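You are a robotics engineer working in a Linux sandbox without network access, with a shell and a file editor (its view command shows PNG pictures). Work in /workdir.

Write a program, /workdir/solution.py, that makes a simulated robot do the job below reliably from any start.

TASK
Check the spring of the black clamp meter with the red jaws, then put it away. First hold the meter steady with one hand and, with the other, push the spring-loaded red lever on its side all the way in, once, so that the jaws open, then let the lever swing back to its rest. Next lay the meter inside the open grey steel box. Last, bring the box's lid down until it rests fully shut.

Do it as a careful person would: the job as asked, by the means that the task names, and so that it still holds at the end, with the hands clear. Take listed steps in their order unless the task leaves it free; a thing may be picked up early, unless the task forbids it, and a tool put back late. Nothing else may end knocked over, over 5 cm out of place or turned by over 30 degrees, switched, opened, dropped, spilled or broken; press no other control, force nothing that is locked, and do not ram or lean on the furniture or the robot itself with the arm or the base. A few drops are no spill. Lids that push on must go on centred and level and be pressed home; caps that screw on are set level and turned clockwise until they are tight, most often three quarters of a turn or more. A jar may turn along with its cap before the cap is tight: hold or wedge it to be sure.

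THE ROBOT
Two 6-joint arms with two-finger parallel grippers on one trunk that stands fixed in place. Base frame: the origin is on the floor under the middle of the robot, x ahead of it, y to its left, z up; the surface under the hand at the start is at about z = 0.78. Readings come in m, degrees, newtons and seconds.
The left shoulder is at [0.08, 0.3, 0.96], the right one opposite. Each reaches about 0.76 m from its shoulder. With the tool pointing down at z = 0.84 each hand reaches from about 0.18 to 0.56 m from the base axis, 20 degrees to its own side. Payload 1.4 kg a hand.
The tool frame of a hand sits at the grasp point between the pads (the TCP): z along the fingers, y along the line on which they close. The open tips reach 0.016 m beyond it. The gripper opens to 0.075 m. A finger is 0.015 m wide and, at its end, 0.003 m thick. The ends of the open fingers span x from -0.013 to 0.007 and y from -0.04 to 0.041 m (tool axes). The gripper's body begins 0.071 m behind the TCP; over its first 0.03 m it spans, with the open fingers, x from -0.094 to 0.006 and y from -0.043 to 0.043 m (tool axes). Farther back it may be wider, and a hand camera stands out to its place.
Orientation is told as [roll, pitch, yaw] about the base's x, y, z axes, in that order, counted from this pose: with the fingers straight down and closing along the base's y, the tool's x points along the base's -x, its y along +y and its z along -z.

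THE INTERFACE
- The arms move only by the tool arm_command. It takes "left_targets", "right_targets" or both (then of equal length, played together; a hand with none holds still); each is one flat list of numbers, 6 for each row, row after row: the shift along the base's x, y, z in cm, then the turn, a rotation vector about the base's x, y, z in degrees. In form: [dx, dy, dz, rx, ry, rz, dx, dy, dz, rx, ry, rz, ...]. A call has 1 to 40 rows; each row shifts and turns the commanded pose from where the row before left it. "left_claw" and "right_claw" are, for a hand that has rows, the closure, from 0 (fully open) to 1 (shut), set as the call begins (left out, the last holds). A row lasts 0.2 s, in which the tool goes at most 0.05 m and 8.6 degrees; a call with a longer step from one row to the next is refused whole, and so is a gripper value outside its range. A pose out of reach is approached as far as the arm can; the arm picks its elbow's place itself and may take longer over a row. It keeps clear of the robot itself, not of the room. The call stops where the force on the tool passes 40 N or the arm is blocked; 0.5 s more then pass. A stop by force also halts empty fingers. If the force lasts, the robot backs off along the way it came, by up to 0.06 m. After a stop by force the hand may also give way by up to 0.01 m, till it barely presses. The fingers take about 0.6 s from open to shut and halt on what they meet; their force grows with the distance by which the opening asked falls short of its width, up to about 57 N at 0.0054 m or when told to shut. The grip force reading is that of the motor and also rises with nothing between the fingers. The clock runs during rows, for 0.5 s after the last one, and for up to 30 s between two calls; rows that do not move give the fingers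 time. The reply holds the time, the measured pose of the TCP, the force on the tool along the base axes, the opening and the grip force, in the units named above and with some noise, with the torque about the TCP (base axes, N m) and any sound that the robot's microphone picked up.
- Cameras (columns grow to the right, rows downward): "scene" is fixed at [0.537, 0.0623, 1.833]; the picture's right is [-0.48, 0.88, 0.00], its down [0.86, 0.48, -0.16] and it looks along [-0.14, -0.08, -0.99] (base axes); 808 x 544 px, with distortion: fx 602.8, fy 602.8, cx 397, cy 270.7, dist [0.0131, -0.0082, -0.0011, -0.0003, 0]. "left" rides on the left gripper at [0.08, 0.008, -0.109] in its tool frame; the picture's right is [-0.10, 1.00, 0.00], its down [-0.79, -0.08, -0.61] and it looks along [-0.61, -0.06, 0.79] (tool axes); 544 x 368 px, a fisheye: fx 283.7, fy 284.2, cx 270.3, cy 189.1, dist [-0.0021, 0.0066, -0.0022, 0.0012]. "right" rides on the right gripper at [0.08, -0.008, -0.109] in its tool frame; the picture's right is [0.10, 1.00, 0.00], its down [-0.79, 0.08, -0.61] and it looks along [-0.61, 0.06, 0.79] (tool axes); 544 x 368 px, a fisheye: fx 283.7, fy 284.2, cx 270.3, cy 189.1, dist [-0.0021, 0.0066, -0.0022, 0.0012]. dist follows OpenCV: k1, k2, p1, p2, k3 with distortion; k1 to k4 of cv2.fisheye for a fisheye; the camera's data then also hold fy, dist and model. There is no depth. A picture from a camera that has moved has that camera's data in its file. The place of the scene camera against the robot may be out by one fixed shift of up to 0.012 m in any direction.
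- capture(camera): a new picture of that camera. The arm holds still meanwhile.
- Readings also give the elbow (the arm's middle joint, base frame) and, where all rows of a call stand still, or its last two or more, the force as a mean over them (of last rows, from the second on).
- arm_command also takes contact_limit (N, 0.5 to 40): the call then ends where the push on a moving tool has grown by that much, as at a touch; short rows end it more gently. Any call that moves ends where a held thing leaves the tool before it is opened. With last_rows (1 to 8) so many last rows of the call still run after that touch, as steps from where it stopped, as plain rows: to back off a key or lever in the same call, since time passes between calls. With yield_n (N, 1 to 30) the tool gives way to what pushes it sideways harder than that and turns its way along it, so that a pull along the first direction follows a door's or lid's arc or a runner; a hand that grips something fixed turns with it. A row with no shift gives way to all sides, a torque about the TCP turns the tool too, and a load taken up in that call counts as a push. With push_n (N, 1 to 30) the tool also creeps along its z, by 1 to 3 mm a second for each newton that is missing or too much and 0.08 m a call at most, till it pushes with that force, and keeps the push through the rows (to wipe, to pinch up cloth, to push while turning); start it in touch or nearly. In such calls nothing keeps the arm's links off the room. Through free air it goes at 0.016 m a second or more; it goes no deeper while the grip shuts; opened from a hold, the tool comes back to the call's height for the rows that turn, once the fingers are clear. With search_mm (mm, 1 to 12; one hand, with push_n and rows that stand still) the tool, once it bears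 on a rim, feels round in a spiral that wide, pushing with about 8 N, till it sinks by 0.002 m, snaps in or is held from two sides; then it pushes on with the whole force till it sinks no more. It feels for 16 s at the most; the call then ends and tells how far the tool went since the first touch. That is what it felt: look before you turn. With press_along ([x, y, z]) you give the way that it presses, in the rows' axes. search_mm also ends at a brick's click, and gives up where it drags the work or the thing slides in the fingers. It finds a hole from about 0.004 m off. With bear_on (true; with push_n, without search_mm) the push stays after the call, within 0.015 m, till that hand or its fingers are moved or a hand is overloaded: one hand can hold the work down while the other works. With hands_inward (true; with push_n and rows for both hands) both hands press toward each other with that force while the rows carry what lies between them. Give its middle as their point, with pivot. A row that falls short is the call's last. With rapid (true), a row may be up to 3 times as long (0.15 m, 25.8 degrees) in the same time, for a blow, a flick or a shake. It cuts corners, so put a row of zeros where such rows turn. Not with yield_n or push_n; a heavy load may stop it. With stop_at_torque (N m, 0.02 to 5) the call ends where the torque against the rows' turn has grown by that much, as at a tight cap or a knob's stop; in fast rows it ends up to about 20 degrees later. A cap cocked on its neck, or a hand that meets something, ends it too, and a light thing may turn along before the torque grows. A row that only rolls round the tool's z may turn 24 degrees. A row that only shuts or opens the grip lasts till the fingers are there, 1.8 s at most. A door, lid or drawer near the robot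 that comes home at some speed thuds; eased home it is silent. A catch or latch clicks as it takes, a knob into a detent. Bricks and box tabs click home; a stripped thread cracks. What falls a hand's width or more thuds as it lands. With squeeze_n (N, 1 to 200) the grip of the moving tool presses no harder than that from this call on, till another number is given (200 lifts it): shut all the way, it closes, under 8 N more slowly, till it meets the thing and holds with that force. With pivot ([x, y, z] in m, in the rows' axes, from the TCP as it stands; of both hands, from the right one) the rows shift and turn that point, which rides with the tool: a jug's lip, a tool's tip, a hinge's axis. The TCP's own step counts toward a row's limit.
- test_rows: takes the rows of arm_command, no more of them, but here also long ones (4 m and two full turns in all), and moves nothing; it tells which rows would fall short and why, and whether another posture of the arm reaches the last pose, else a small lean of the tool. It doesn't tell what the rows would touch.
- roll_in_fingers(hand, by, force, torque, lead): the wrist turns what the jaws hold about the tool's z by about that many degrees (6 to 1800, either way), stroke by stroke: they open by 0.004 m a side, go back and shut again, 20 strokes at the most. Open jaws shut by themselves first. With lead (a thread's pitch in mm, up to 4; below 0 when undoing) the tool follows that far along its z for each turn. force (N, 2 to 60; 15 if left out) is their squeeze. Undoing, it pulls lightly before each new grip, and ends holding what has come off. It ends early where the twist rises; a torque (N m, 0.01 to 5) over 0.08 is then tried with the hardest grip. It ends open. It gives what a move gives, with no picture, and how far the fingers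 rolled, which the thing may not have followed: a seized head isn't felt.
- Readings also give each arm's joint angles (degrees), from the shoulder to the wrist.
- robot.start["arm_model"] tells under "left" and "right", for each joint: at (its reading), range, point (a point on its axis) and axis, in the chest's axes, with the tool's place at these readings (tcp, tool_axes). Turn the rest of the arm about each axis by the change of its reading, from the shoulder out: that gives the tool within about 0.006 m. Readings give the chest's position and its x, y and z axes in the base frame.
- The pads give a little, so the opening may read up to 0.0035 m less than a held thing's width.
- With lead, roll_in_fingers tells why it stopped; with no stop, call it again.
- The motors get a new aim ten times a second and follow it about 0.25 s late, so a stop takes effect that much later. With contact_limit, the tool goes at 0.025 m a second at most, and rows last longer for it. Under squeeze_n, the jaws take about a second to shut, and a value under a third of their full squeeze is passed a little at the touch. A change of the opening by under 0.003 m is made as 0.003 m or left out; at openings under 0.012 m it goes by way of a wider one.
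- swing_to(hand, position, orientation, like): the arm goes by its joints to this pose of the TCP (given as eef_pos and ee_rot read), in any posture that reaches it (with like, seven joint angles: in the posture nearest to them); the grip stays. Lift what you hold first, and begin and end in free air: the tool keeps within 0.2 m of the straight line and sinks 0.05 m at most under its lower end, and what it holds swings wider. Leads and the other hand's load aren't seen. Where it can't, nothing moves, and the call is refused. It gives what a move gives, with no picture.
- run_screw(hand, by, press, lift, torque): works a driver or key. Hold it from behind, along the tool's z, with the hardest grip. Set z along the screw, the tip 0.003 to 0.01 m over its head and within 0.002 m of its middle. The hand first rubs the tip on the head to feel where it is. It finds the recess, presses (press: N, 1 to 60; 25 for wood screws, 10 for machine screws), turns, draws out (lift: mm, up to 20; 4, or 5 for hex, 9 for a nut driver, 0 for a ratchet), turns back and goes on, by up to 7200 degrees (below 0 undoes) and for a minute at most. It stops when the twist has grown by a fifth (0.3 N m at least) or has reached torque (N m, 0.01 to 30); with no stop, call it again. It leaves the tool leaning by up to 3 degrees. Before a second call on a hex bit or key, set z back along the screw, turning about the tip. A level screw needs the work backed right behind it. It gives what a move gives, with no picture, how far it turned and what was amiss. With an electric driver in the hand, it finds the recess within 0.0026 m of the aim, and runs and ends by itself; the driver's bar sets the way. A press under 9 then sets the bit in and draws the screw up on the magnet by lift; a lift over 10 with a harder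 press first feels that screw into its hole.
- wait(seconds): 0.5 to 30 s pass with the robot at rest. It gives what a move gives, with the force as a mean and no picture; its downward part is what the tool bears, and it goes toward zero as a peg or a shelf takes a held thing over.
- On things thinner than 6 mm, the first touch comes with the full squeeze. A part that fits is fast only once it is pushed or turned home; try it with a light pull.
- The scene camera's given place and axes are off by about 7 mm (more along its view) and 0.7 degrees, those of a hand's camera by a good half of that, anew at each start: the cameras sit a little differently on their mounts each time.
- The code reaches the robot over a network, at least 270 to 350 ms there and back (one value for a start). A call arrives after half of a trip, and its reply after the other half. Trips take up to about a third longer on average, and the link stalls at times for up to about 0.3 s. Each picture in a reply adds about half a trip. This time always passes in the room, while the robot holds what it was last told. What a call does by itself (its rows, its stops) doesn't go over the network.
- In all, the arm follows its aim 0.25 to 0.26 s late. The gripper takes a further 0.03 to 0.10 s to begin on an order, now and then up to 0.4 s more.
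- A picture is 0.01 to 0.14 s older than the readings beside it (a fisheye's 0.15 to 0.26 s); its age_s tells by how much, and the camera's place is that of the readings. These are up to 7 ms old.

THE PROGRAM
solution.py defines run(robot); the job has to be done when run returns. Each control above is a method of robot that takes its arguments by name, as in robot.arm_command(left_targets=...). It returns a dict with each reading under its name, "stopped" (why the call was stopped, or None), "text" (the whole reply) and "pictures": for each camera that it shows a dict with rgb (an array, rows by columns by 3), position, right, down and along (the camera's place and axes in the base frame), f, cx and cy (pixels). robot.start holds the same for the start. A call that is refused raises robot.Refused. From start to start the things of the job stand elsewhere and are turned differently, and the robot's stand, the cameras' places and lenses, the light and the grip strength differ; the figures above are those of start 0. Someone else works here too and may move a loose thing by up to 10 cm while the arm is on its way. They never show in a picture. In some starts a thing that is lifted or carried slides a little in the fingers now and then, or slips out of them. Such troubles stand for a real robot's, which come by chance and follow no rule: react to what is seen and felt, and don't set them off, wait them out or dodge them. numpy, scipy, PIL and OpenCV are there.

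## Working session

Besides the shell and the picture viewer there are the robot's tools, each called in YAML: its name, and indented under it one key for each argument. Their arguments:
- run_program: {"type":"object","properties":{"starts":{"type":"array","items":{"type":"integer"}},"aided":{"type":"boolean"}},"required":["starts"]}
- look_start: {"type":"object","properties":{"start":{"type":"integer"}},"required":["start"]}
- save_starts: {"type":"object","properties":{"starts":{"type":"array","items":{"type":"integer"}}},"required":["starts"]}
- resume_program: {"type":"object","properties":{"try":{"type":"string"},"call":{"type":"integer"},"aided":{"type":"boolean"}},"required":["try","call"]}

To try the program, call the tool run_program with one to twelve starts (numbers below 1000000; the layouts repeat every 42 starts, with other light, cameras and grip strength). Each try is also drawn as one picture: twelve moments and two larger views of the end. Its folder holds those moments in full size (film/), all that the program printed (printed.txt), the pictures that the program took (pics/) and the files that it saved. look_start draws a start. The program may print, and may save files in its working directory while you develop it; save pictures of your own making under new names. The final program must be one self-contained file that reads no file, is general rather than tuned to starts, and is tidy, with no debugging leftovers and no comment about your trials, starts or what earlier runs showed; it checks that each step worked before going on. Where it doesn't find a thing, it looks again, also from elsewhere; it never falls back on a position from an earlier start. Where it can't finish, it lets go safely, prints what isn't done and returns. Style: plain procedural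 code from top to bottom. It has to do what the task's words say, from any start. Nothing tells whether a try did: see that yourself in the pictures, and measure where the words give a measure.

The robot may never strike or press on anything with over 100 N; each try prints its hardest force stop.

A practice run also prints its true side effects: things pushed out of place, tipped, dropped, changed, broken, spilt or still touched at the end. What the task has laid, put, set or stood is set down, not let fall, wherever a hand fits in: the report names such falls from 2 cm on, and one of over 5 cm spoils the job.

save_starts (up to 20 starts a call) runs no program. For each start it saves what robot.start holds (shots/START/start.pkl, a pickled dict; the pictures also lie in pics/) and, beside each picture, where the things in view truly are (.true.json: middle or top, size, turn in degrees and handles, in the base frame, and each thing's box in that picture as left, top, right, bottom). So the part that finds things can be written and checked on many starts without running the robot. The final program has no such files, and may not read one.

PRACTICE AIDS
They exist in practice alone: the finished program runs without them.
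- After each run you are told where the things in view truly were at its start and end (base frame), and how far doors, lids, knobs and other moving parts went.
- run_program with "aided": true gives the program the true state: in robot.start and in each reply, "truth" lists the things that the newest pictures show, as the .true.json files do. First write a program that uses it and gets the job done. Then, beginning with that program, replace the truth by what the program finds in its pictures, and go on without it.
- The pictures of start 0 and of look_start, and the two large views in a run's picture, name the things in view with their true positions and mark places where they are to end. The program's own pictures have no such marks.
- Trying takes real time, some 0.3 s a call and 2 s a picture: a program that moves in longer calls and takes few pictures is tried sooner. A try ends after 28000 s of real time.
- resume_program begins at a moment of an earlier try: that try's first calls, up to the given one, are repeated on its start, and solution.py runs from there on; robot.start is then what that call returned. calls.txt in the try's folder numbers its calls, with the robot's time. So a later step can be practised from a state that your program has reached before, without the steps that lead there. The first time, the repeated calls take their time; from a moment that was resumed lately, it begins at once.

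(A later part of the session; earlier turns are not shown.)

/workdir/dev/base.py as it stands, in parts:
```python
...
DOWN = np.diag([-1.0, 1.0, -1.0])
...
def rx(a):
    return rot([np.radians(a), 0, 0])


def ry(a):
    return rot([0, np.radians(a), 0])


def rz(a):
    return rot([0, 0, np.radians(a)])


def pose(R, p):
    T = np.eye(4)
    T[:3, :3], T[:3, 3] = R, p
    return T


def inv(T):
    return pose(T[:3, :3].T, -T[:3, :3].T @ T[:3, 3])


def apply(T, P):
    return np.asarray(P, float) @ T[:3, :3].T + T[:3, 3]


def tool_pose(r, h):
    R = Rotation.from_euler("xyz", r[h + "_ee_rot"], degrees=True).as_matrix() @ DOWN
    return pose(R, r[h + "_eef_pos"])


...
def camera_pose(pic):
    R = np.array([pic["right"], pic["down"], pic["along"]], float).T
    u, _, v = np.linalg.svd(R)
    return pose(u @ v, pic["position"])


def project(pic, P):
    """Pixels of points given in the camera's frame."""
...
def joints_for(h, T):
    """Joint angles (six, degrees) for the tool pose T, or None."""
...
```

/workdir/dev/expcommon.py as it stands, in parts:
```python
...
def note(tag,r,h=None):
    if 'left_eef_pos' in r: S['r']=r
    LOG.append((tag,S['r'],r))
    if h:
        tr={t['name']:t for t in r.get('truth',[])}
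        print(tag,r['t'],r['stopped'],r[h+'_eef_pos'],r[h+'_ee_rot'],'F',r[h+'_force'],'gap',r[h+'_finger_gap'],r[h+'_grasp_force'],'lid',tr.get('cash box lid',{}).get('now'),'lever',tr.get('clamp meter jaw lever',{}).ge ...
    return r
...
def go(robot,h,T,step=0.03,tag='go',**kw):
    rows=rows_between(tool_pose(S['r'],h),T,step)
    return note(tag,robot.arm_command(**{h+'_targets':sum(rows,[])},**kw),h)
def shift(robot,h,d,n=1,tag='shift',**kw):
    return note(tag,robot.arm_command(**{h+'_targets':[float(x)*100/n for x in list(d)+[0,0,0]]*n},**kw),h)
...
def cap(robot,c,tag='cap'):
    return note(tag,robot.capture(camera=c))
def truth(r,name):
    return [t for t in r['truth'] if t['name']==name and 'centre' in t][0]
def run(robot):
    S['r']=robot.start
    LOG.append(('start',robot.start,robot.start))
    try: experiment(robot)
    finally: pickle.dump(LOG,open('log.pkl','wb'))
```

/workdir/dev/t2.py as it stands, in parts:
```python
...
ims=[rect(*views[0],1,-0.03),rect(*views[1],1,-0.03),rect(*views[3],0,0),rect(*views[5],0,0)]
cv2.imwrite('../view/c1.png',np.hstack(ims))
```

View /workdir/view/c1.png

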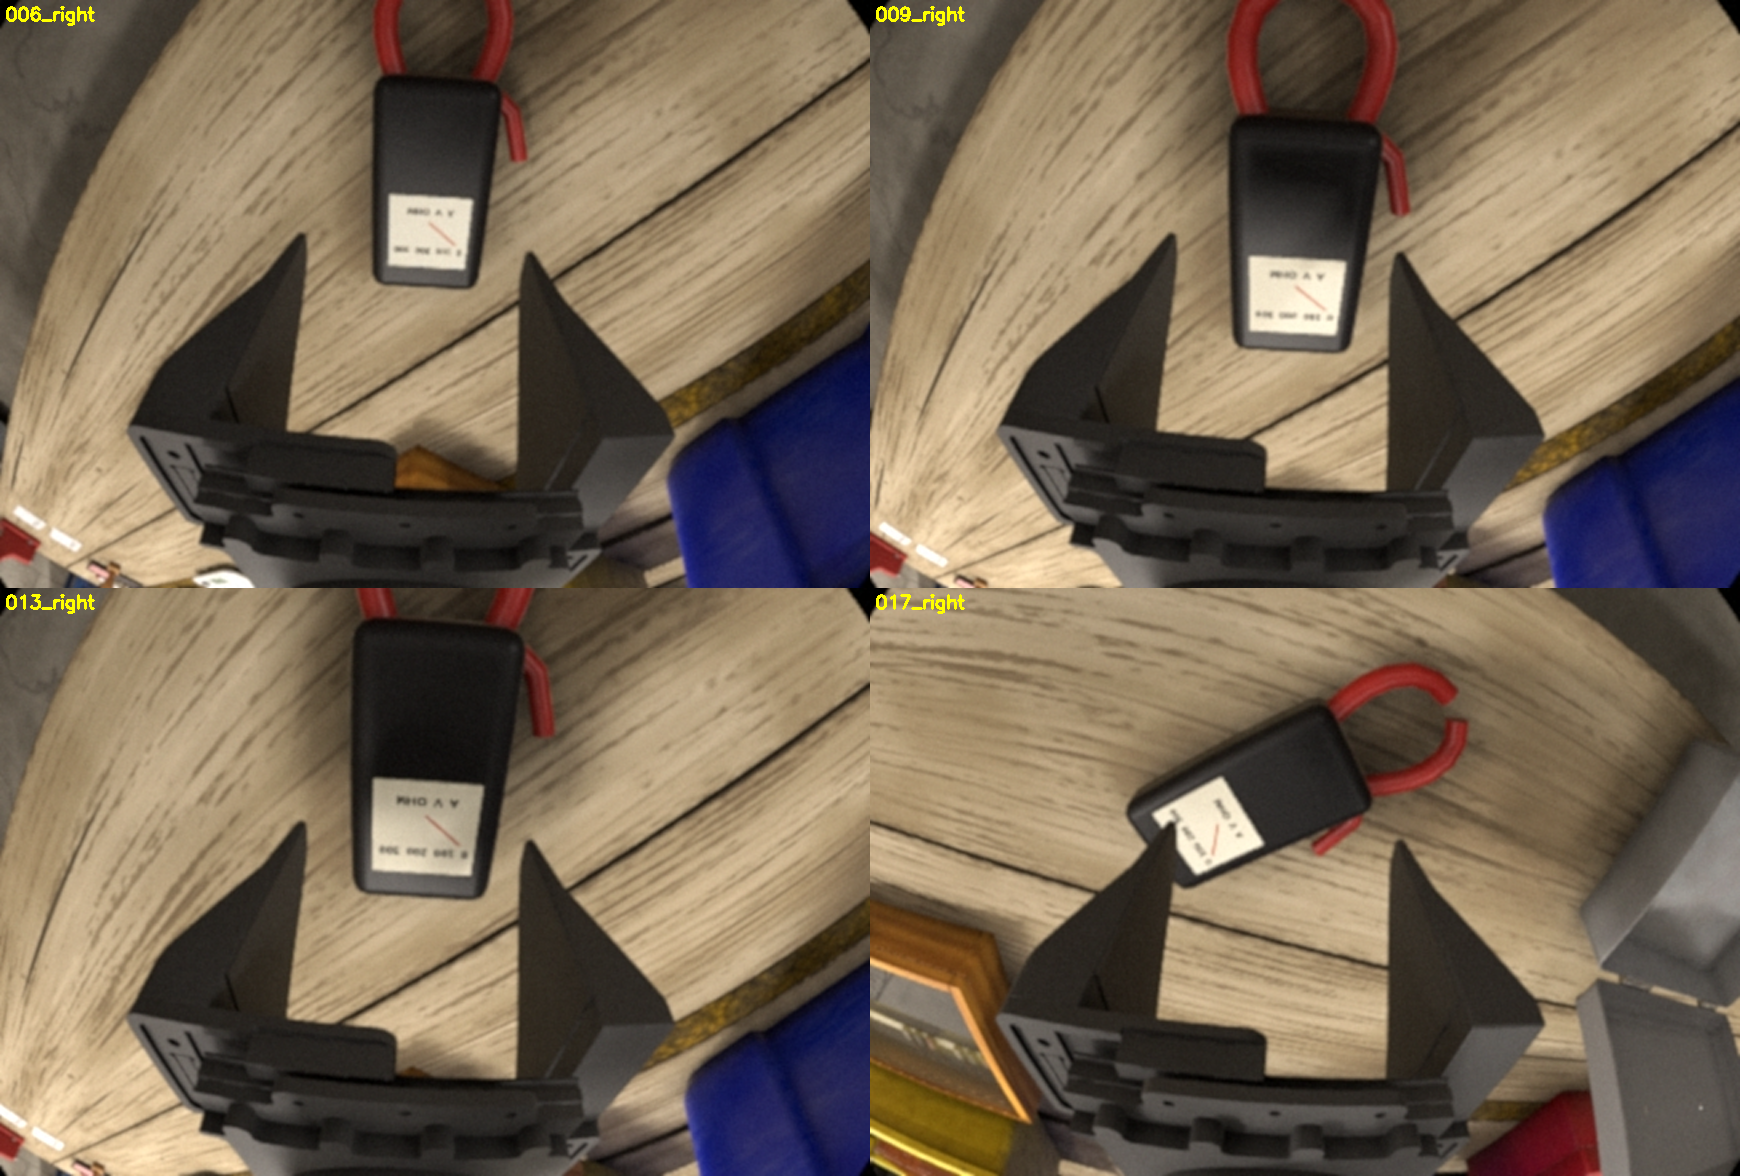

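View /workdir/view/c2.png

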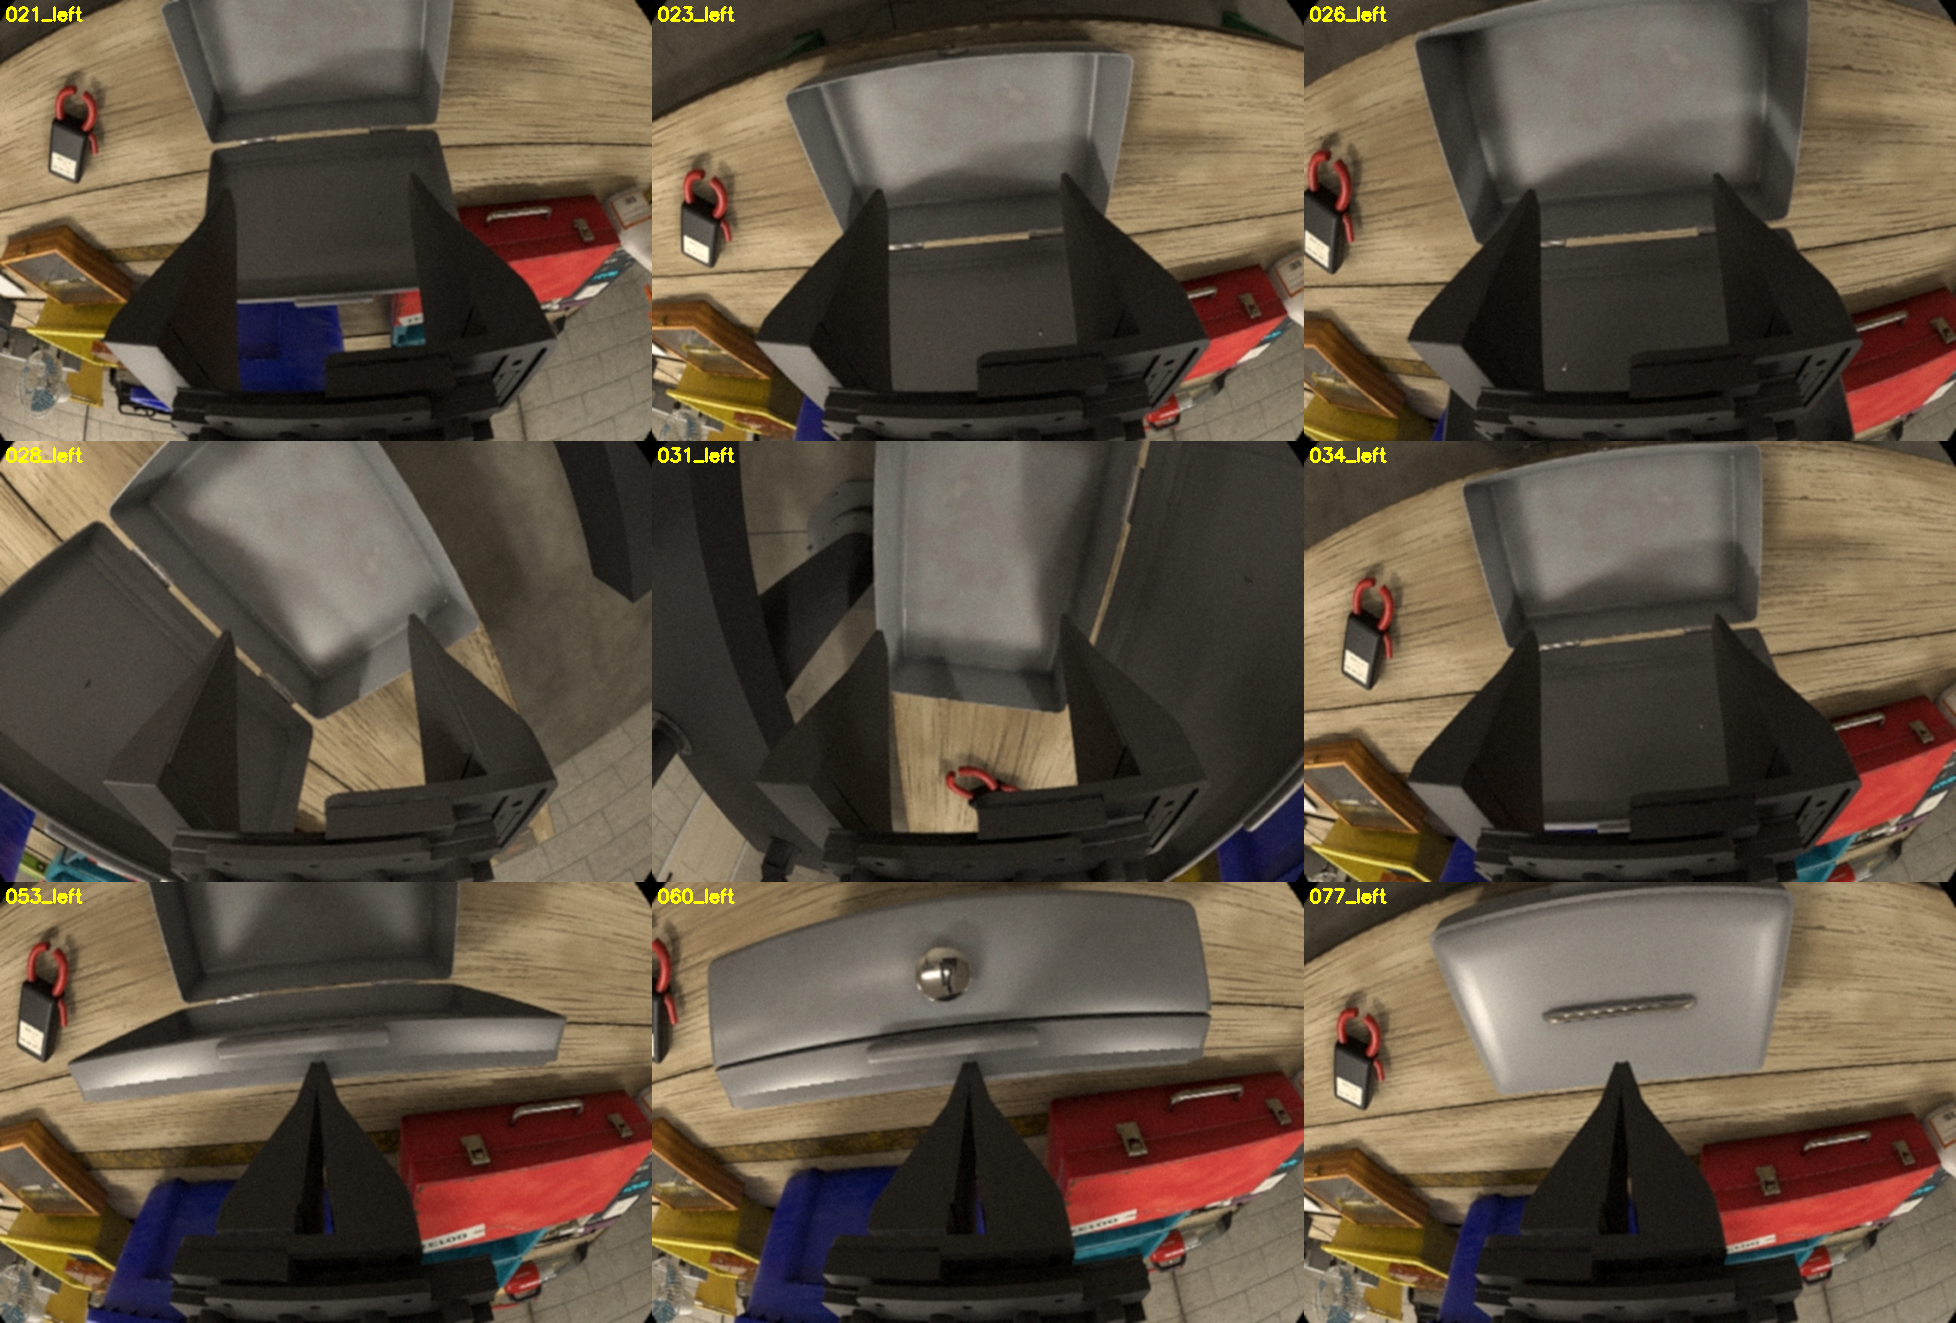

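```bash
cd /workdir; python3 - <<'E'
import cv2,numpy as np
P='runs/004_start10/pics/'
ims=[cv2.resize(cv2.imread(P+f'{n}_scene.png')[60:330,420:690],None,fx=2.3,fy=2.3,interpolation=cv2.INTER_CUBIC) for n in ('019','052','059')]
import pickle
ims2=[]
for s,(x,y) in [(7,(410,250)),(5,(470,170)),(4,(320,280))]:
    st=pickle.load(open(f'/workdir/shots/{s}/start.pkl','rb'))
    h=135 if s!=4 else 150
    ims2.append(cv2.resize(cv2.getRectSubPix(st['pictures']['scene']['rgb'][:,:,::-1].copy(),(2*h,2*h),(x,y)),ims[0].shape[:2],interpolation=cv2.INTER_CUBIC))
cv2.imwrite('view/c1.png',np.vstack([np.hstack(ims),np.hstack(ims2)]))
E
```

```text
(no output)
```

View /workdir/view/c1.png

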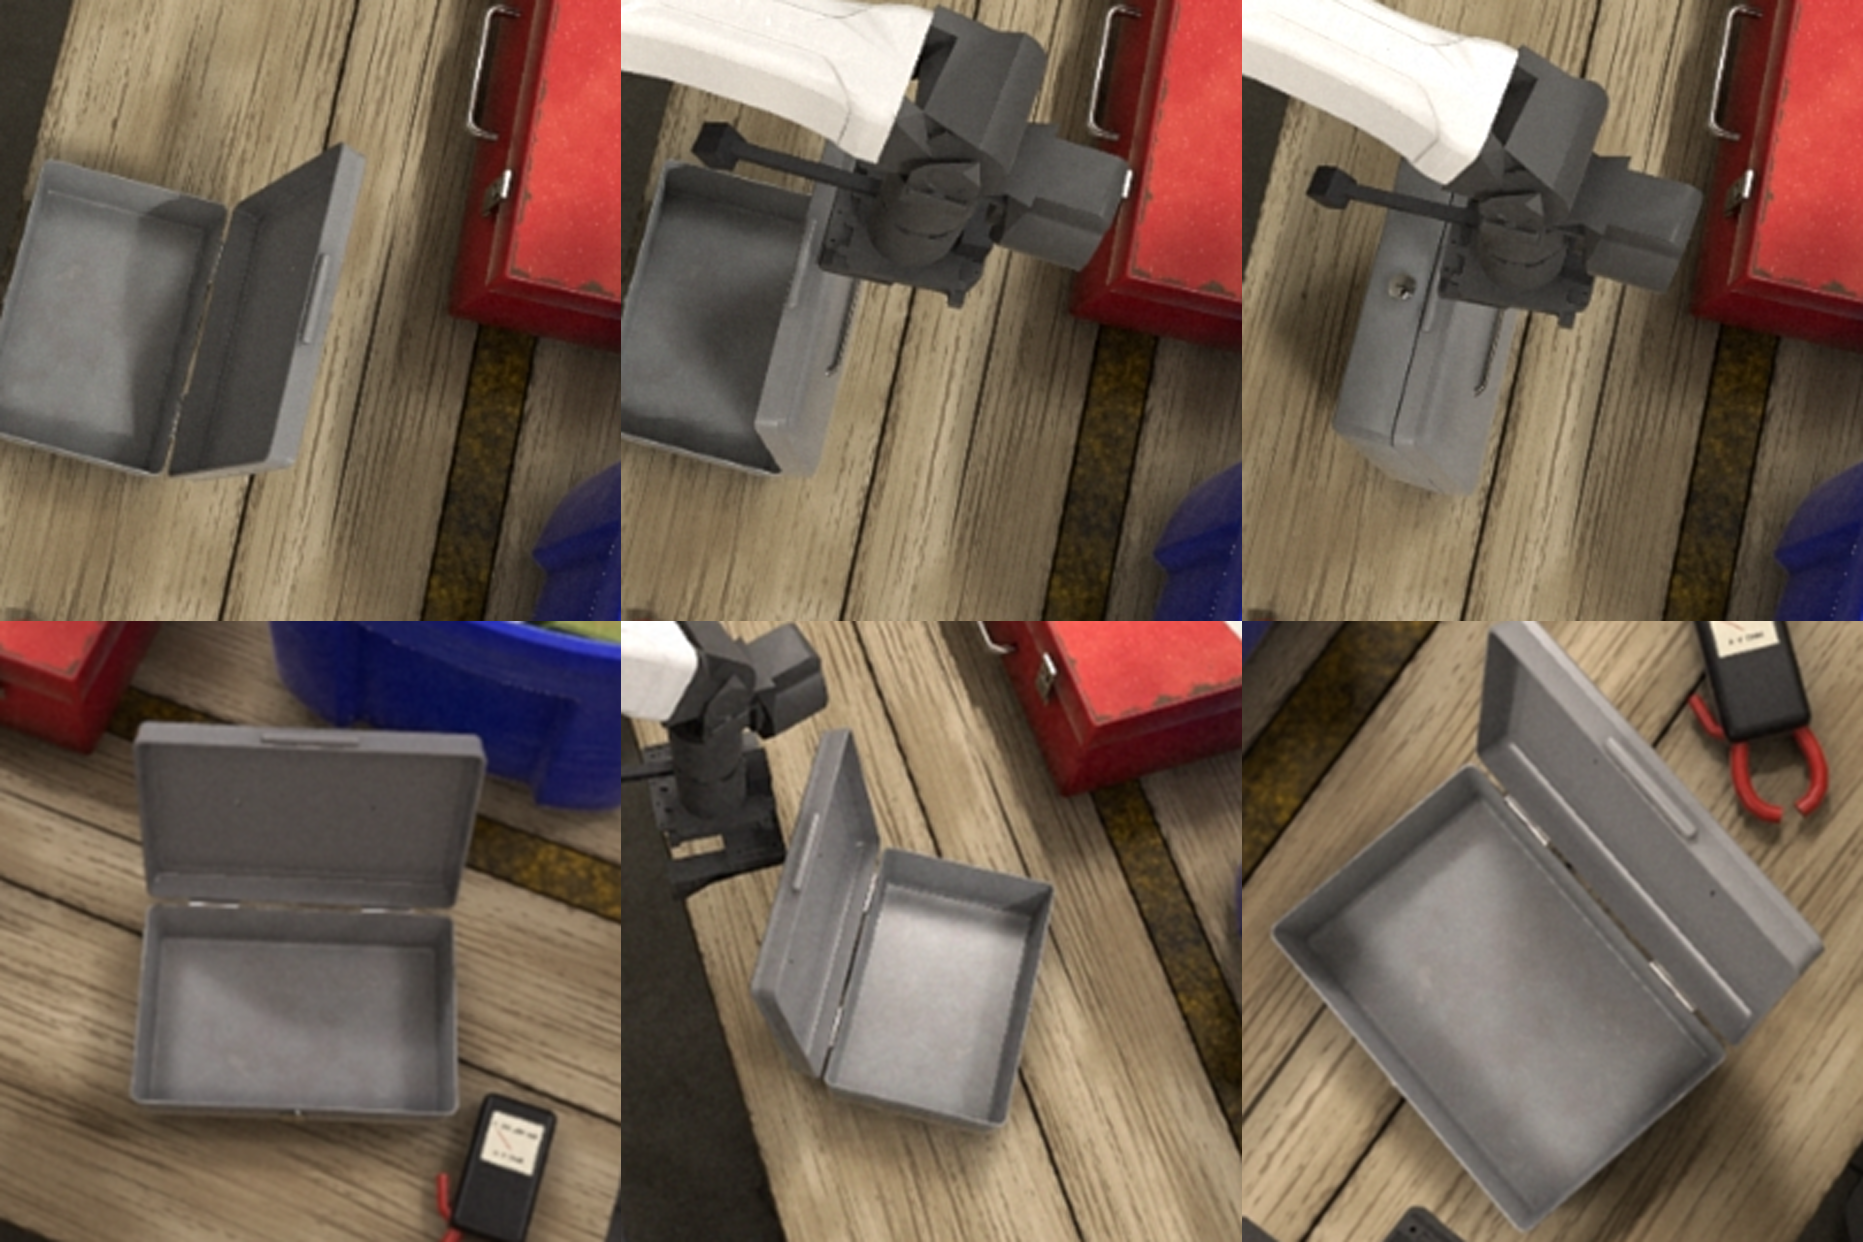

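```bash
cd /workdir/dev; cat > exp3.py <<'E'
def experiment(robot):
    b=truth(robot.start,'cash box')
    B=pose(rz(b['yaw']),b['centre'][:2]+[0.78])
    note('up',robot.arm_command(left_targets=[0,1,3,0,0,0]*4,right_targets=[0,0,3,0,0,0]*4,left_claw=1),'left')
    def at(a,u,w,tilt):
        c,s=np.cos(np.radians(a)),np.sin(np.radians(a))
        p=np.array([-0.07,0.086-u*c+w*s,0.054+u*s+w*c])
        return B@pose(rx(-tilt)@DOWN,p)@pose(np.eye(3),[0,0,-0.016])
    T=at(105,0.14,0.065,45);print(joints_for('left',T))
    U=T.copy();U[2,3]+=0.05;U[1,3]+=0.02
    go(robot,'left',U);go(robot,'left',T);go(robot,'left',T)
    cap(robot,'left','lid')
    prev=105
    for a in (100,92,85,78,70,60,50,40,30,20,10,5):
        tilt=45*a/105
        go(robot,'left',at((a+prev)/2,0.14,0.034,tilt),step=0.005,tag='m%d'%a)
        go(robot,'left',at(a,0.14,0.034,tilt),step=0.005,tag='a%d'%a)
        go(robot,'left',at(a,0.14,0.055,tilt),step=0.01,tag='back')
        r=note('wait',robot.wait(seconds=2),'left')
        prev=a
        if a in (60,20): cap(robot,'scene');cap(robot,'left')
        if truth(r,'cash box lid')['now']<a-15: break
    cap(robot,'scene');cap(robot,'left')
    go(robot,'left',at(0,0.14,0.055,0),step=0.02,tag='over')
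    r=go(robot,'left',at(0,0.14,0.015,0),step=0.004,tag='press',contact_limit=10)
    shift(robot,'left',[0,0,0.05],2)
    cap(robot,'scene');cap(robot,'left')
    for p,pit,yaw in [([-0.10,0.0,0.14],-25,0),([-0.10,-0.05,0.13],-25,-30),([-0.12,0.1,0.13],-25,-40)]:
        go(robot,'left',B@pose(rz(yaw)@ry(pit)@DOWN,p));cap(robot,'left','shut')
E
cat base.py expcommon.py exp3.py > ../solution.py
```

```text
(no output)
```

run_program:
  starts: [2]
  aided: true

```text
start 2: the program ran to its end; ended at 63 s after 38 calls; force stops 0; side effects: none; picture: runs/005_start2/film.png
truly, at the start (base frame, m): clamp meter middle [0.4, -0.275, 0.795], turned 75.0 degrees; clamp meter jaw lever middle [0.437, -0.237, 0.795], turned to -0.0 degrees (shut 0.0, open 24.0); cash box top [0.448, 0.069, 0.784], turned -11.0 degrees; cash box lid middle [0.473, 0.197, 0.914], turned to 105.0 degrees (shut 0.0, open 105.0); cash box middle [0.448, 0.069, 0.806], turned -11.0 degrees; bit case latch middle [0.642, -0.411, 0.825], turned to -0.0 degrees (shut 0.0, open 100.0); bit case lid middle [0.764, -0.397, 0.835], turned to -0.0 degrees (shut 0.0, open 100.0); wooden bit case middle [0.76, -0.398, 0.804], turned -83.0 degrees; grinding point middle [0.813, -0.28, 0.813], turned -84.0 degrees; grinding point middle [0.815, -0.298, 0.813], turned -83.0 degrees; grinding point middle [0.818, -0.316, 0.813], turned -83.0 degrees; grinding point middle [0.82, -0.334, 0.813], turned -83.0 degrees; grinding point middle [0.824, -0.371, 0.813], turned -83.0 degrees; grinding point middle [0.826, -0.389, 0.813], turned -83.0 degrees; grinding point middle [0.828, -0.407, 0.813], turned -83.0 degrees
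truly, at the end (base frame, m): clamp meter middle [0.4, -0.275, 0.795], turned 75.0 degrees; clamp meter jaw lever middle [0.437, -0.237, 0.795], turned to -0.0 degrees (shut 0.0, open 24.0); cash box lid middle [0.448, 0.067, 0.856], turned to -0.0 degrees (shut 0.0, open 105.0); cash box middle [0.448, 0.069, 0.806], turned -11.0 degrees; bit case latch middle [0.642, -0.411, 0.825], turned to -0.0 degrees (shut 0.0, open 100.0); bit case lid middle [0.764, -0.397, 0.835], turned to -0.0 degrees (shut 0.0, open 100.0); inner red case latch middle [0.691, 0.426, 0.864], turned to 0.0 degrees (shut 0.0, open 110.0); wooden bit case middle [0.76, -0.398, 0.804], turned -83.0 degrees; grinding point middle [0.813, -0.28, 0.813], turned -84.0 degrees; grinding point middle [0.815, -0.298, 0.813], turned -83.0 degrees
truly, parts that move: clamp meter jaw lever turns from 0 (shut) to 24 (open) degrees: -0 at the start, -0 to -0 on the way, -0 at the end; cash box lid turns from 0 (shut) to 105 (open) degrees: 105 at the start, -0 to 105 on the way, -0 at the end; bit case latch turns from 0 (shut) to 100 (open) degrees: -0 at the start, -0 to -0 on the way, -0 at the end; bit case lid turns from 0 (shut) to 100 (open) degrees: -0 at the start, -0 to -0 on the way, -0 at the end; inner red case latch turns from 0 (shut) to 110 (open) degrees: 0 at the start, 0 to 0 on the way, 0 at the end
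short by 0.005 m and 1.0 degrees)']
back 19.3 None [0.404, 0.2212, 0.9795] [-39.0, 0.0, -11.0] F [-4.7, -0.2, -0.8] gap 0.0 43.5 lid 97.2 lever -0.0 ['left hand out of reach, approached as far as the arm can: row 1 (row 1: joint 4 at its end (1 is at the shoulder); short by 0.006 m and 0.0 degrees)']
wait 22.2 None [0.4041, 0.2212, 0.9795] [-39.0, 0.0, -11.0] F [-3.0, 0.1, -0.7] gap 0.0 44.1 lid 97.2 lever -0.0 []
m85 23.9 None [0.4035, 0.2047, 0.9827] [-37.8, 1.3, -10.8] F [-0.3, 1.7, -1.9] gap 0.0 43.3 lid 90.4 lever -0.0 []
a85 25.3 None [0.4048, 0.1966, 0.9918] [-36.6, -0.7, -10.9] F [7.7, 1.6, 1.4] gap 0.0 43.7 lid 87.5 lever -0.0 []
back 26.8 None [0.4044, 0.2151, 0.9914] [-36.3, -1.2, -10.8] F [1.8, 0.4, -0.7] gap 0.0 43.8 lid 94.1 lever -0.0 []
wait 29.7 None [0.4045, 0.2151, 0.9914] [-36.3, -1.2, -10.8] F [0.7, 0.5, -1.2] gap 0.0 43.5 lid 94.2 lever -0.0 []
m78 31.8 None [0.3999, 0.1909, 0.9909] [-33.8, 1.3, -11.0] F [1.3, 0.6, -0.5] gap 0.0 43.7 lid 85.0 lever -0.0 []
a78 33.2 None [0.3986, 0.1781, 0.9922] [-33.4, 0.0, -11.5] F [6.3, 1.6, 1.6] gap 0.0 43.2 lid 80.0 lever -0.0 []
back 34.7 None [0.3999, 0.1977, 0.9959] [-33.3, -0.3, -10.9] F [-3.0, -1.3, -1.8] gap 0.0 43.5 lid 87.2 lever -0.0 []
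wait 37.6 None [0.4, 0.1978, 0.996] [-33.3, -0.3, -10.9] F [-2.1, -0.6, -1.8] gap 0.0 43.8 lid 87.3 lever -0.0 []
m70 39.8 None [0.3965, 0.17, 0.9919] [-30.5, 0.2, -10.8] F [0.0, 1.4, -0.6] gap 0.0 43.2 lid 76.9 lever -0.0 []
a70 41.3 None [0.3952, 0.1582, 0.9914] [-29.9, 0.3, -10.8] F [9.4, 0.1, 3.3] gap 0.0 43.7 lid 67.8 lever -0.0 []
back 42.8 None [0.3959, 0.1764, 0.999] [-29.7, -0.1, -11.4] F [-5.3, -0.9, -3.1] gap 0.0 44.0 lid -0.0 lever -0.0 ['heard: click']
wait 45.7 None [0.3962, 0.1764, 0.9991] [-29.7, -0.2, -11.4] F [-2.3, -0.7, -0.6] gap 0.0 43.6 lid -0.0 lever -0.0 []
over 49.7 None [0.3686, 0.0321, 0.9094] [-0.2, -0.9, -11.6] F [-6.6, 6.7, -1.7] gap 0.0 43.4 lid -0.0 lever -0.0 []
press 53.0 None [0.3713, 0.0287, 0.8787] [-0.3, -0.9, -10.8] F [3.7, -1.6, 7.5] gap 0.0 43.3 lid -0.0 lever -0.0 []
shift 54.3 None [0.3682, 0.0304, 0.9087] [0.3, 0.4, -10.9] F [-3.6, 3.1, -2.3] gap 0.0 44.0 lid -0.0 lever -0.0 []
go 57.3 None [0.3517, 0.0852, 0.9222] [-0.2, -24.4, -10.7] F [5.5, -4.2, 1.8] gap 0.0 42.7 lid -0.0 lever -0.0 []
go 59.7 None [0.3393, 0.0445, 0.9109] [0.4, -25.3, -40.6] F [0.7, -0.3, 0.7] gap 0.0 43.6 lid -0.0 lever -0.0 []
go 62.2 None [0.352, 0.1852, 0.9106] [-0.1, -25.6, -51.2] F [-0.6, -0.1, 0.0] gap 0.0 43.3 lid -0.0 lever -0.0 []
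```

```bash
cd /workdir; cut -c1-200 runs/005_start2/printed.txt | head -45
```

```text
up 1.5 None [0.3966, 0.342, 1.0028] [0.1, -0.1, 0.0] F [-6.9, -2.3, -3.0] gap 0.0 43.6 lid 105.0 lever -0.0 []
[-11.0022  44.1877  59.2767  97.0736  49.0342 -29.7455]
go 2.6 None [0.3972, 0.3382, 1.004] [-3.2, 0.0, -0.9] F [-5.2, -1.2, -2.4] gap 0.0 43.5 lid 105.0 lever -0.0 ['left hand out of reach, approached as far as the arm can: row 1 (row 1: joint 4 at its en
go 3.9 None [0.3985, 0.329, 0.9985] [-9.6, 0.2, -2.4] F [-5.8, -1.5, -2.4] gap 0.0 43.7 lid 105.0 lever -0.0 ['left hand out of reach, approached as far as the arm can: row 2 (row 2: joint 4 at its en
go 5.2 None [0.4015, 0.3187, 0.9917] [-15.1, 0.3, -3.6] F [-0.3, -0.8, -0.1] gap 0.0 43.2 lid 105.0 lever -0.0 ['left hand out of reach, approached as far as the arm can: row 2 (row 2: joint 4 at its 
m100 8.1 None [0.4052, 0.2928, 0.9836] [-24.8, -0.2, -5.7] F [1.4, 0.2, 1.6] gap 0.0 43.9 lid 105.0 lever -0.0 ['left hand out of reach, approached as far as the arm can: row 7 (row 7: joint 4 at its 
a100 10.2 None [0.4054, 0.2678, 0.979] [-32.0, -0.2, -7.7] F [-2.6, -0.1, 0.7] gap 0.0 43.4 lid 105.0 lever -0.0 ['left hand out of reach, approached as far as the arm can: row 6 (row 6: joint 4 at it
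back 11.3 None [0.4057, 0.2624, 0.9768] [-34.7, -0.6, -8.6] F [-1.7, -0.2, 0.1] gap 0.0 42.8 lid 105.0 lever -0.0 ['left hand out of reach, approached as far as the arm can: row 1 (row 1: joint 4 at i
wait 14.2 None [0.4057, 0.2624, 0.9767] [-34.7, -0.6, -8.6] F [-1.4, -0.6, 0.6] gap 0.0 43.9 lid 105.0 lever -0.0 []
m92 16.7 None [0.4045, 0.229, 0.9775] [-38.2, -0.3, -11.0] F [0.1, 2.0, 0.5] gap 0.0 43.6 lid 100.8 lever -0.0 []
a92 18.2 None [0.404, 0.2217, 0.9788] [-38.5, 0.1, -11.2] F [-4.8, 0.3, -2.2] gap 0.0 43.6 lid 97.7 lever -0.0 ['left hand out of reach, approached as far as the arm can: row 3 (row 3: joint 4 at its 
back 19.3 None [0.404, 0.2212, 0.9795] [-39.0, 0.0, -11.0] F [-4.7, -0.2, -0.8] gap 0.0 43.5 lid 97.2 lever -0.0 ['left hand out of reach, approached as far as the arm can: row 1 (row 1: joint 4 at it
wait 22.2 None [0.4041, 0.2212, 0.9795] [-39.0, 0.0, -11.0] F [-3.0, 0.1, -0.7] gap 0.0 44.1 lid 97.2 lever -0.0 []
m85 23.9 None [0.4035, 0.2047, 0.9827] [-37.8, 1.3, -10.8] F [-0.3, 1.7, -1.9] gap 0.0 43.3 lid 90.4 lever -0.0 []
a85 25.3 None [0.4048, 0.1966, 0.9918] [-36.6, -0.7, -10.9] F [7.7, 1.6, 1.4] gap 0.0 43.7 lid 87.5 lever -0.0 []
back 26.8 None [0.4044, 0.2151, 0.9914] [-36.3, -1.2, -10.8] F [1.8, 0.4, -0.7] gap 0.0 43.8 lid 94.1 lever -0.0 []
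wait 29.7 None [0.4045, 0.2151, 0.9914] [-36.3, -1.2, -10.8] F [0.7, 0.5, -1.2] gap 0.0 43.5 lid 94.2 lever -0.0 []
m78 31.8 None [0.3999, 0.1909, 0.9909] [-33.8, 1.3, -11.0] F [1.3, 0.6, -0.5] gap 0.0 43.7 lid 85.0 lever -0.0 []
a78 33.2 None [0.3986, 0.1781, 0.9922] [-33.4, 0.0, -11.5] F [6.3, 1.6, 1.6] gap 0.0 43.2 lid 80.0 lever -0.0 []
back 34.7 None [0.3999, 0.1977, 0.9959] [-33.3, -0.3, -10.9] F [-3.0, -1.3, -1.8] gap 0.0 43.5 lid 87.2 lever -0.0 []
wait 37.6 None [0.4, 0.1978, 0.996] [-33.3, -0.3, -10.9] F [-2.1, -0.6, -1.8] gap 0.0 43.8 lid 87.3 lever -0.0 []
m70 39.8 None [0.3965, 0.17, 0.9919] [-30.5, 0.2, -10.8] F [0.0, 1.4, -0.6] gap 0.0 43.2 lid 76.9 lever -0.0 []
a70 41.3 None [0.3952, 0.1582, 0.9914] [-29.9, 0.3, -10.8] F [9.4, 0.1, 3.3] gap 0.0 43.7 lid 67.8 lever -0.0 []
back 42.8 None [0.3959, 0.1764, 0.999] [-29.7, -0.1, -11.4] F [-5.3, -0.9, -3.1] gap 0.0 44.0 lid -0.0 lever -0.0 ['heard: click']
wait 45.7 None [0.3962, 0.1764, 0.9991] [-29.7, -0.2, -11.4] F [-2.3, -0.7, -0.6] gap 0.0 43.6 lid -0.0 lever -0.0 []
over 49.7 None [0.3686, 0.0321, 0.9094] [-0.2, -0.9, -11.6] F [-6.6, 6.7, -1.7] gap 0.0 43.4 lid -0.0 lever -0.0 []
press 53.0 None [0.3713, 0.0287, 0.8787] [-0.3, -0.9, -10.8] F [3.7, -1.6, 7.5] gap 0.0 43.3 lid -0.0 lever -0.0 []
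shift 54.3 None [0.3682, 0.0304, 0.9087] [0.3, 0.4, -10.9] F [-3.6, 3.1, -2.3] gap 0.0 44.0 lid -0.0 lever -0.0 []
go 57.3 None [0.3517, 0.0852, 0.9222] [-0.2, -24.4, -10.7] F [5.5, -4.2, 1.8] gap 0.0 42.7 lid -0.0 lever -0.0 []
go 59.7 None [0.3393, 0.0445, 0.9109] [0.4, -25.3, -40.6] F [0.7, -0.3, 0.7] gap 0.0 43.6 lid -0.0 lever -0.0 []
go 62.2 None [0.352, 0.1852, 0.9106] [-0.1, -25.6, -51.2] F [-0.6, -0.1, 0.0] gap 0.0 43.3 lid -0.0 lever -0.0 []
```

```bash
cd /workdir/dev
cat > t3.py <<'E'
from base import *
import pickle,json
def rect(pic,T,z,s=0.00025,x0=-0.1,x1=0.1,y0=-0.06,y1=0.05):
    x,y=np.meshgrid(np.arange(x0,x1,s),np.arange(y1,y0,-s))
    uv=project(pic,apply(inv(camera_pose(pic))@T,np.stack([x,y,0*x+z],-1))).astype(np.float32)
    return cv2.remap(pic['rgb'][:,:,::-1].copy(),uv[...,0],uv[...,1],cv2.INTER_CUBIC)
def grid(im,s=0.00025,x0=-0.1,y1=0.05):
    g=im.copy()
    for v in range(-10,11):
        x=int(round((v/100-x0)/s));cv2.line(g,(x,0),(x,9999),(255,255,0),1);cv2.putText(im,str(v),(x-8,12),0,0.4,(0,0,0))
        y=int(round((y1-v/100)/s));cv2.line(g,(0,y),(9999,y),(255,255,0),1);cv2.putText(im,str(v),(0,y),0,0.4,(0,0,0))
    return cv2.addWeighted(im,0.75,g,0.25,0)
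if __name__=='__main__':
  acc=[];ref=None
  for s in [9,4,6,7,8,10,15,16,18,19,23,28,29,30,5,14]:
    st=pickle.load(open(f'../shots/{s}/start.pkl','rb'));pic=st['pictures']['scene']
    m=[t for t in json.load(open(f'../shots/{s}/pics/000_scene.true.json'))['things'] if t['name']=='clamp meter'][0]
    T=pose(rz(m['yaw']),m['centre'])
    for it in range(3):
        a=rect(pic,T,0.015,0.001,-0.13,0.13,-0.08,0.08).astype(np.float32)
        g=a[...,1]/np.median(a[...,1])
        tp=np.zeros((64,115),np.float32);tp[12:52,13:51]=1.3
        r=cv2.matchTemplate(np.minimum(g,1.3),tp[4:60,2:-4],cv2.TM_SQDIFF)
        _,_,(u,v),_=cv2.minMaxLoc(r)
        dx=-0.13+(u-2)*0.001+0.0875;dy=0.08-(v+27.5)*0.001
        T=T@pose(np.eye(3),[dx,dy,0])
    print(s,T[:3,3]-m['centre'])
    acc.append([rect(pic,T,z).astype(float) for z in (0.015,0.0)])
  A=np.mean(acc,0).astype(np.uint8)
  cv2.imwrite('../view/c1.png',np.hstack([grid(A[0]),grid(A[1])]))
E
python3 t3.py
```

```text
9 [-0.00097084  0.01347433  0.        ]
4 [-0.01189288 -0.0022493   0.        ]
6 [ 0.01164991 -0.0204641   0.        ]
7 [-0.00721661  0.01002101  0.        ]
8 [-0.00759325  0.01023926  0.        ]
10 [-0.01909188  0.01272792  0.        ]
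15 [0.01669875 0.01528567 0.        ]
16 [0.00432708 0.02087526 0.        ]
18 [ 0.01234965 -0.00774508  0.        ]
19 [0.00805546 0.01017888 0.        ]
23 [-0.0014757   0.00351031  0.        ]
28 [ 0.00514032 -0.00762084  0.        ]
29 [-0.02410447  0.00504725  0.        ]
30 [0.00924212 0.00413319 0.        ]
5 [0.00738772 0.01148571 0.        ]
14 [0.00015443 0.00291138 0.        ]
```

View /workdir/view/c1.png

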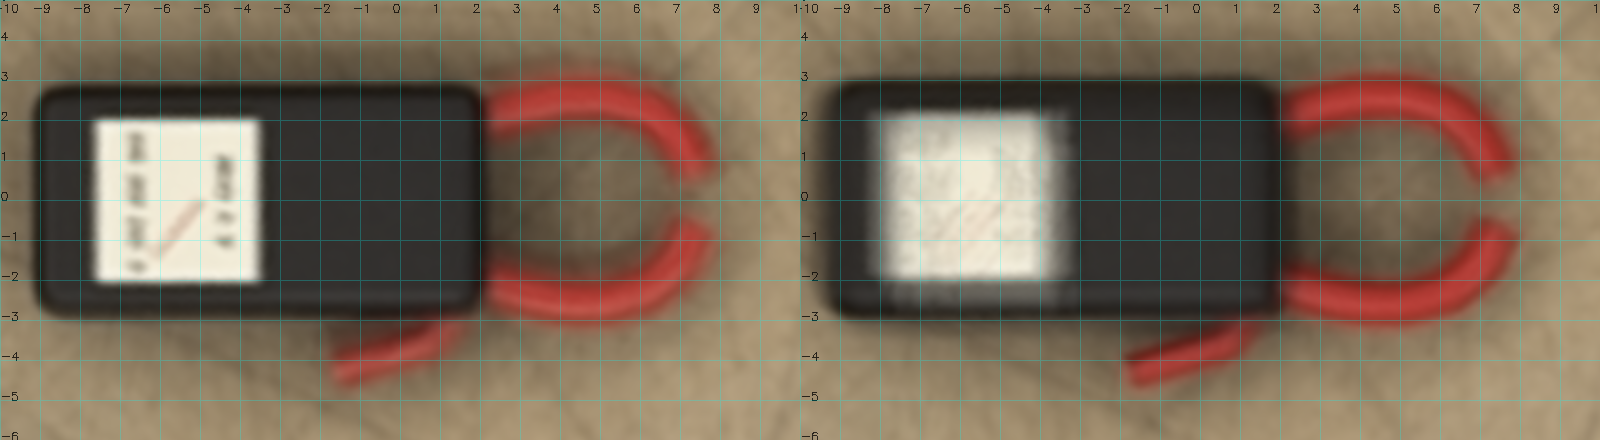

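```bash
cd /workdir/dev; cat > t4.py <<'E'
from base import *
import pickle,json,os
np.set_printoptions(precision=4,suppress=True,linewidth=160)
H=[];ims={'left':[],'right':[]};ims2=[]
for s in sorted(int(d) for d in os.listdir('../shots')):
    if not os.path.exists(f'../shots/{s}/start.pkl'): continue
    st=pickle.load(open(f'../shots/{s}/start.pkl','rb'))
    T=json.load(open(f'../shots/{s}/pics/000_scene.true.json'))['things']
    m=[t for t in T if t['name']=='clamp meter'][0];l=[t for t in T if 'lever' in t['name']][0]
    M=inv(pose(rz(m['yaw']),m['centre']))
    H.append(np.r_[apply(M,l['pivot']),apply(M,l['handles'][0]),apply(M,l['centre'])])
    pic=st['pictures']['right'];C=inv(camera_pose(pic))@tool_pose(st,'right')
    def rect(P): 
        uv=project(pic,apply(C,P)).astype(np.float32);return cv2.remap(pic['rgb'][:,:,::-1].copy(),uv[...,0],uv[...,1],cv2.INTER_CUBIC)
    y,z=np.meshgrid(np.arange(-0.09,0.09,0.0002),np.arange(0.04,-0.07,-0.0002))
    ims['right'].append(rect(np.stack([0*y+0.007,y,z],-1)))
    x,z=np.meshgrid(np.arange(-0.07,0.02,0.0002),np.arange(0.04,-0.07,-0.0002))
    ims2.append(np.hstack([rect(np.stack([x,0*x+g*0.0375,z],-1)) for g in (-1,1)]))
    b=[t for t in T if t['name']=='cash box' and 'centre' in t][0]
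    sp=st['pictures']['scene'];f=cv2.GaussianBlur(sp['rgb'].astype(np.float32),(0,0),3)
    u=project(sp,apply(inv(camera_pose(sp)),[b['centre'][0],b['centre'][1],0.8])).astype(int)
    x,y=np.meshgrid(np.arange(0.35,0.62,0.005),np.arange(-0.4,0.4,0.005));uv=project(sp,apply(inv(camera_pose(sp)),np.stack([x,y,0*x+0.78],-1))).astype(np.float32)
    w=cv2.remap(f,uv[...,0],uv[...,1],1).reshape(-1,3);w=w[w.sum(1)>0];wm=(w[:,0]-w[:,2])/(w[:,0]+w[:,2]);w=np.median(w[wm>np.percentile(wm,50)],0)
    c=f[min(u[1],543),u[0]]
    lr=lambda c:np.round([np.log(c[0]/c[1]),np.log(c[1]/c[2]),c.mean()],2)
    if s%3==0: print(s,'wood',lr(w),'steel',lr(c),'d',np.round(lr(w)-lr(c),2)[:2], 'f',pic['f'],pic['rgb'].shape,pic['model'])
print(np.mean(H,0),np.std(H,0))
A=np.median(ims['right'],0).astype(np.uint8);B=np.median(ims2,0).astype(np.uint8)
def grid(im,x0):
    im=(255*(im/255.)**0.6).astype(np.uint8);g=im.copy()
    for v in range(-10,11):
        x=int(round((v/100-x0)/0.0002));cv2.line(g,(x,0),(x,9999),(255,255,0),1);cv2.putText(im,str(v),(x-8,12),0,0.4,(0,0,255))
        y=int(round((0.04-v/100)/0.0002));cv2.line(g,(0,y),(9999,y),(255,255,0),1);cv2.putText(im,str(v),(0,y),0,0.4,(0,0,255))
    return cv2.addWeighted(im,0.75,g,0.25,0)
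w=B.shape[1]//2
cv2.imwrite('../view/c1.png',np.hstack([grid(A,-0.09),grid(B[:,:w].copy(),-0.07),grid(B[:,w:].copy(),-0.07)]))
E
python3 t4.py
```

```text
0 wood [  0.07   0.25 147.14] steel [ -0.05   0.02 161.36] d [0.12 0.23] f 283.7 (368, 544, 3) fisheye
3 wood [  0.15   0.26 118.32] steel [  0.03   0.04 137.4 ] d [0.12 0.22] f 283.7 (368, 544, 3) fisheye
6 wood [  0.1    0.27 166.7 ] steel [  0.02   0.07 128.7 ] d [0.08 0.2 ] f 283.7 (368, 544, 3) fisheye
9 wood [  0.12   0.27 143.69] steel [  0.02   0.04 123.19] d [0.1  0.23] f 283.7 (368, 544, 3) fisheye
12 wood [  0.15   0.27 144.36] steel [  0.07   0.04 121.86] d [0.08 0.23] f 283.7 (368, 544, 3) fisheye
15 wood [  0.08   0.22 129.28] steel [-0.03 -0.   70.44] d [0.11 0.22] f 283.7 (368, 544, 3) fisheye
18 wood [  0.11   0.24 132.  ] steel [  0.01   0.02 107.93] d [0.1  0.22] f 283.7 (368, 544, 3) fisheye
21 wood [  0.12   0.31 121.42] steel [  0.     0.08 132.01] d [0.12 0.23] f 283.7 (368, 544, 3) fisheye
24 wood [  0.15   0.3  137.01] steel [  0.03   0.08 120.91] d [0.12 0.22] f 283.7 (368, 544, 3) fisheye
27 wood [  0.17   0.31 150.74] steel [  0.07   0.08 143.18] d [0.1  0.23] f 283.7 (368, 544, 3) fisheye
30 wood [  0.12   0.29 152.13] steel [  0.01   0.06 133.6 ] d [0.11 0.23] f 283.7 (368, 544, 3) fisheye
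33 wood [  0.17   0.28 134.11] steel [  0.05   0.04 107.44] d [0.12 0.24] f 283.7 (368, 544, 3) fisheye
36 wood [  0.02   0.19 108.87] steel [ -0.07  -0.01 110.88] d [0.09 0.2 ] f 283.7 (368, 544, 3) fisheye
39 wood [  0.08   0.22 126.6 ] steel [ -0.02  -0.   129.49] d [0.1  0.22] f 283.7 (368, 544, 3) fisheye
[ 0.0252 -0.0222  0.     -0.0058 -0.0442  0.      0.0458 -0.0263  0.    ] [0.0004 0.0004 0.     0.0005 0.0004 0.     0.0004 0.0004 0.    ]
```

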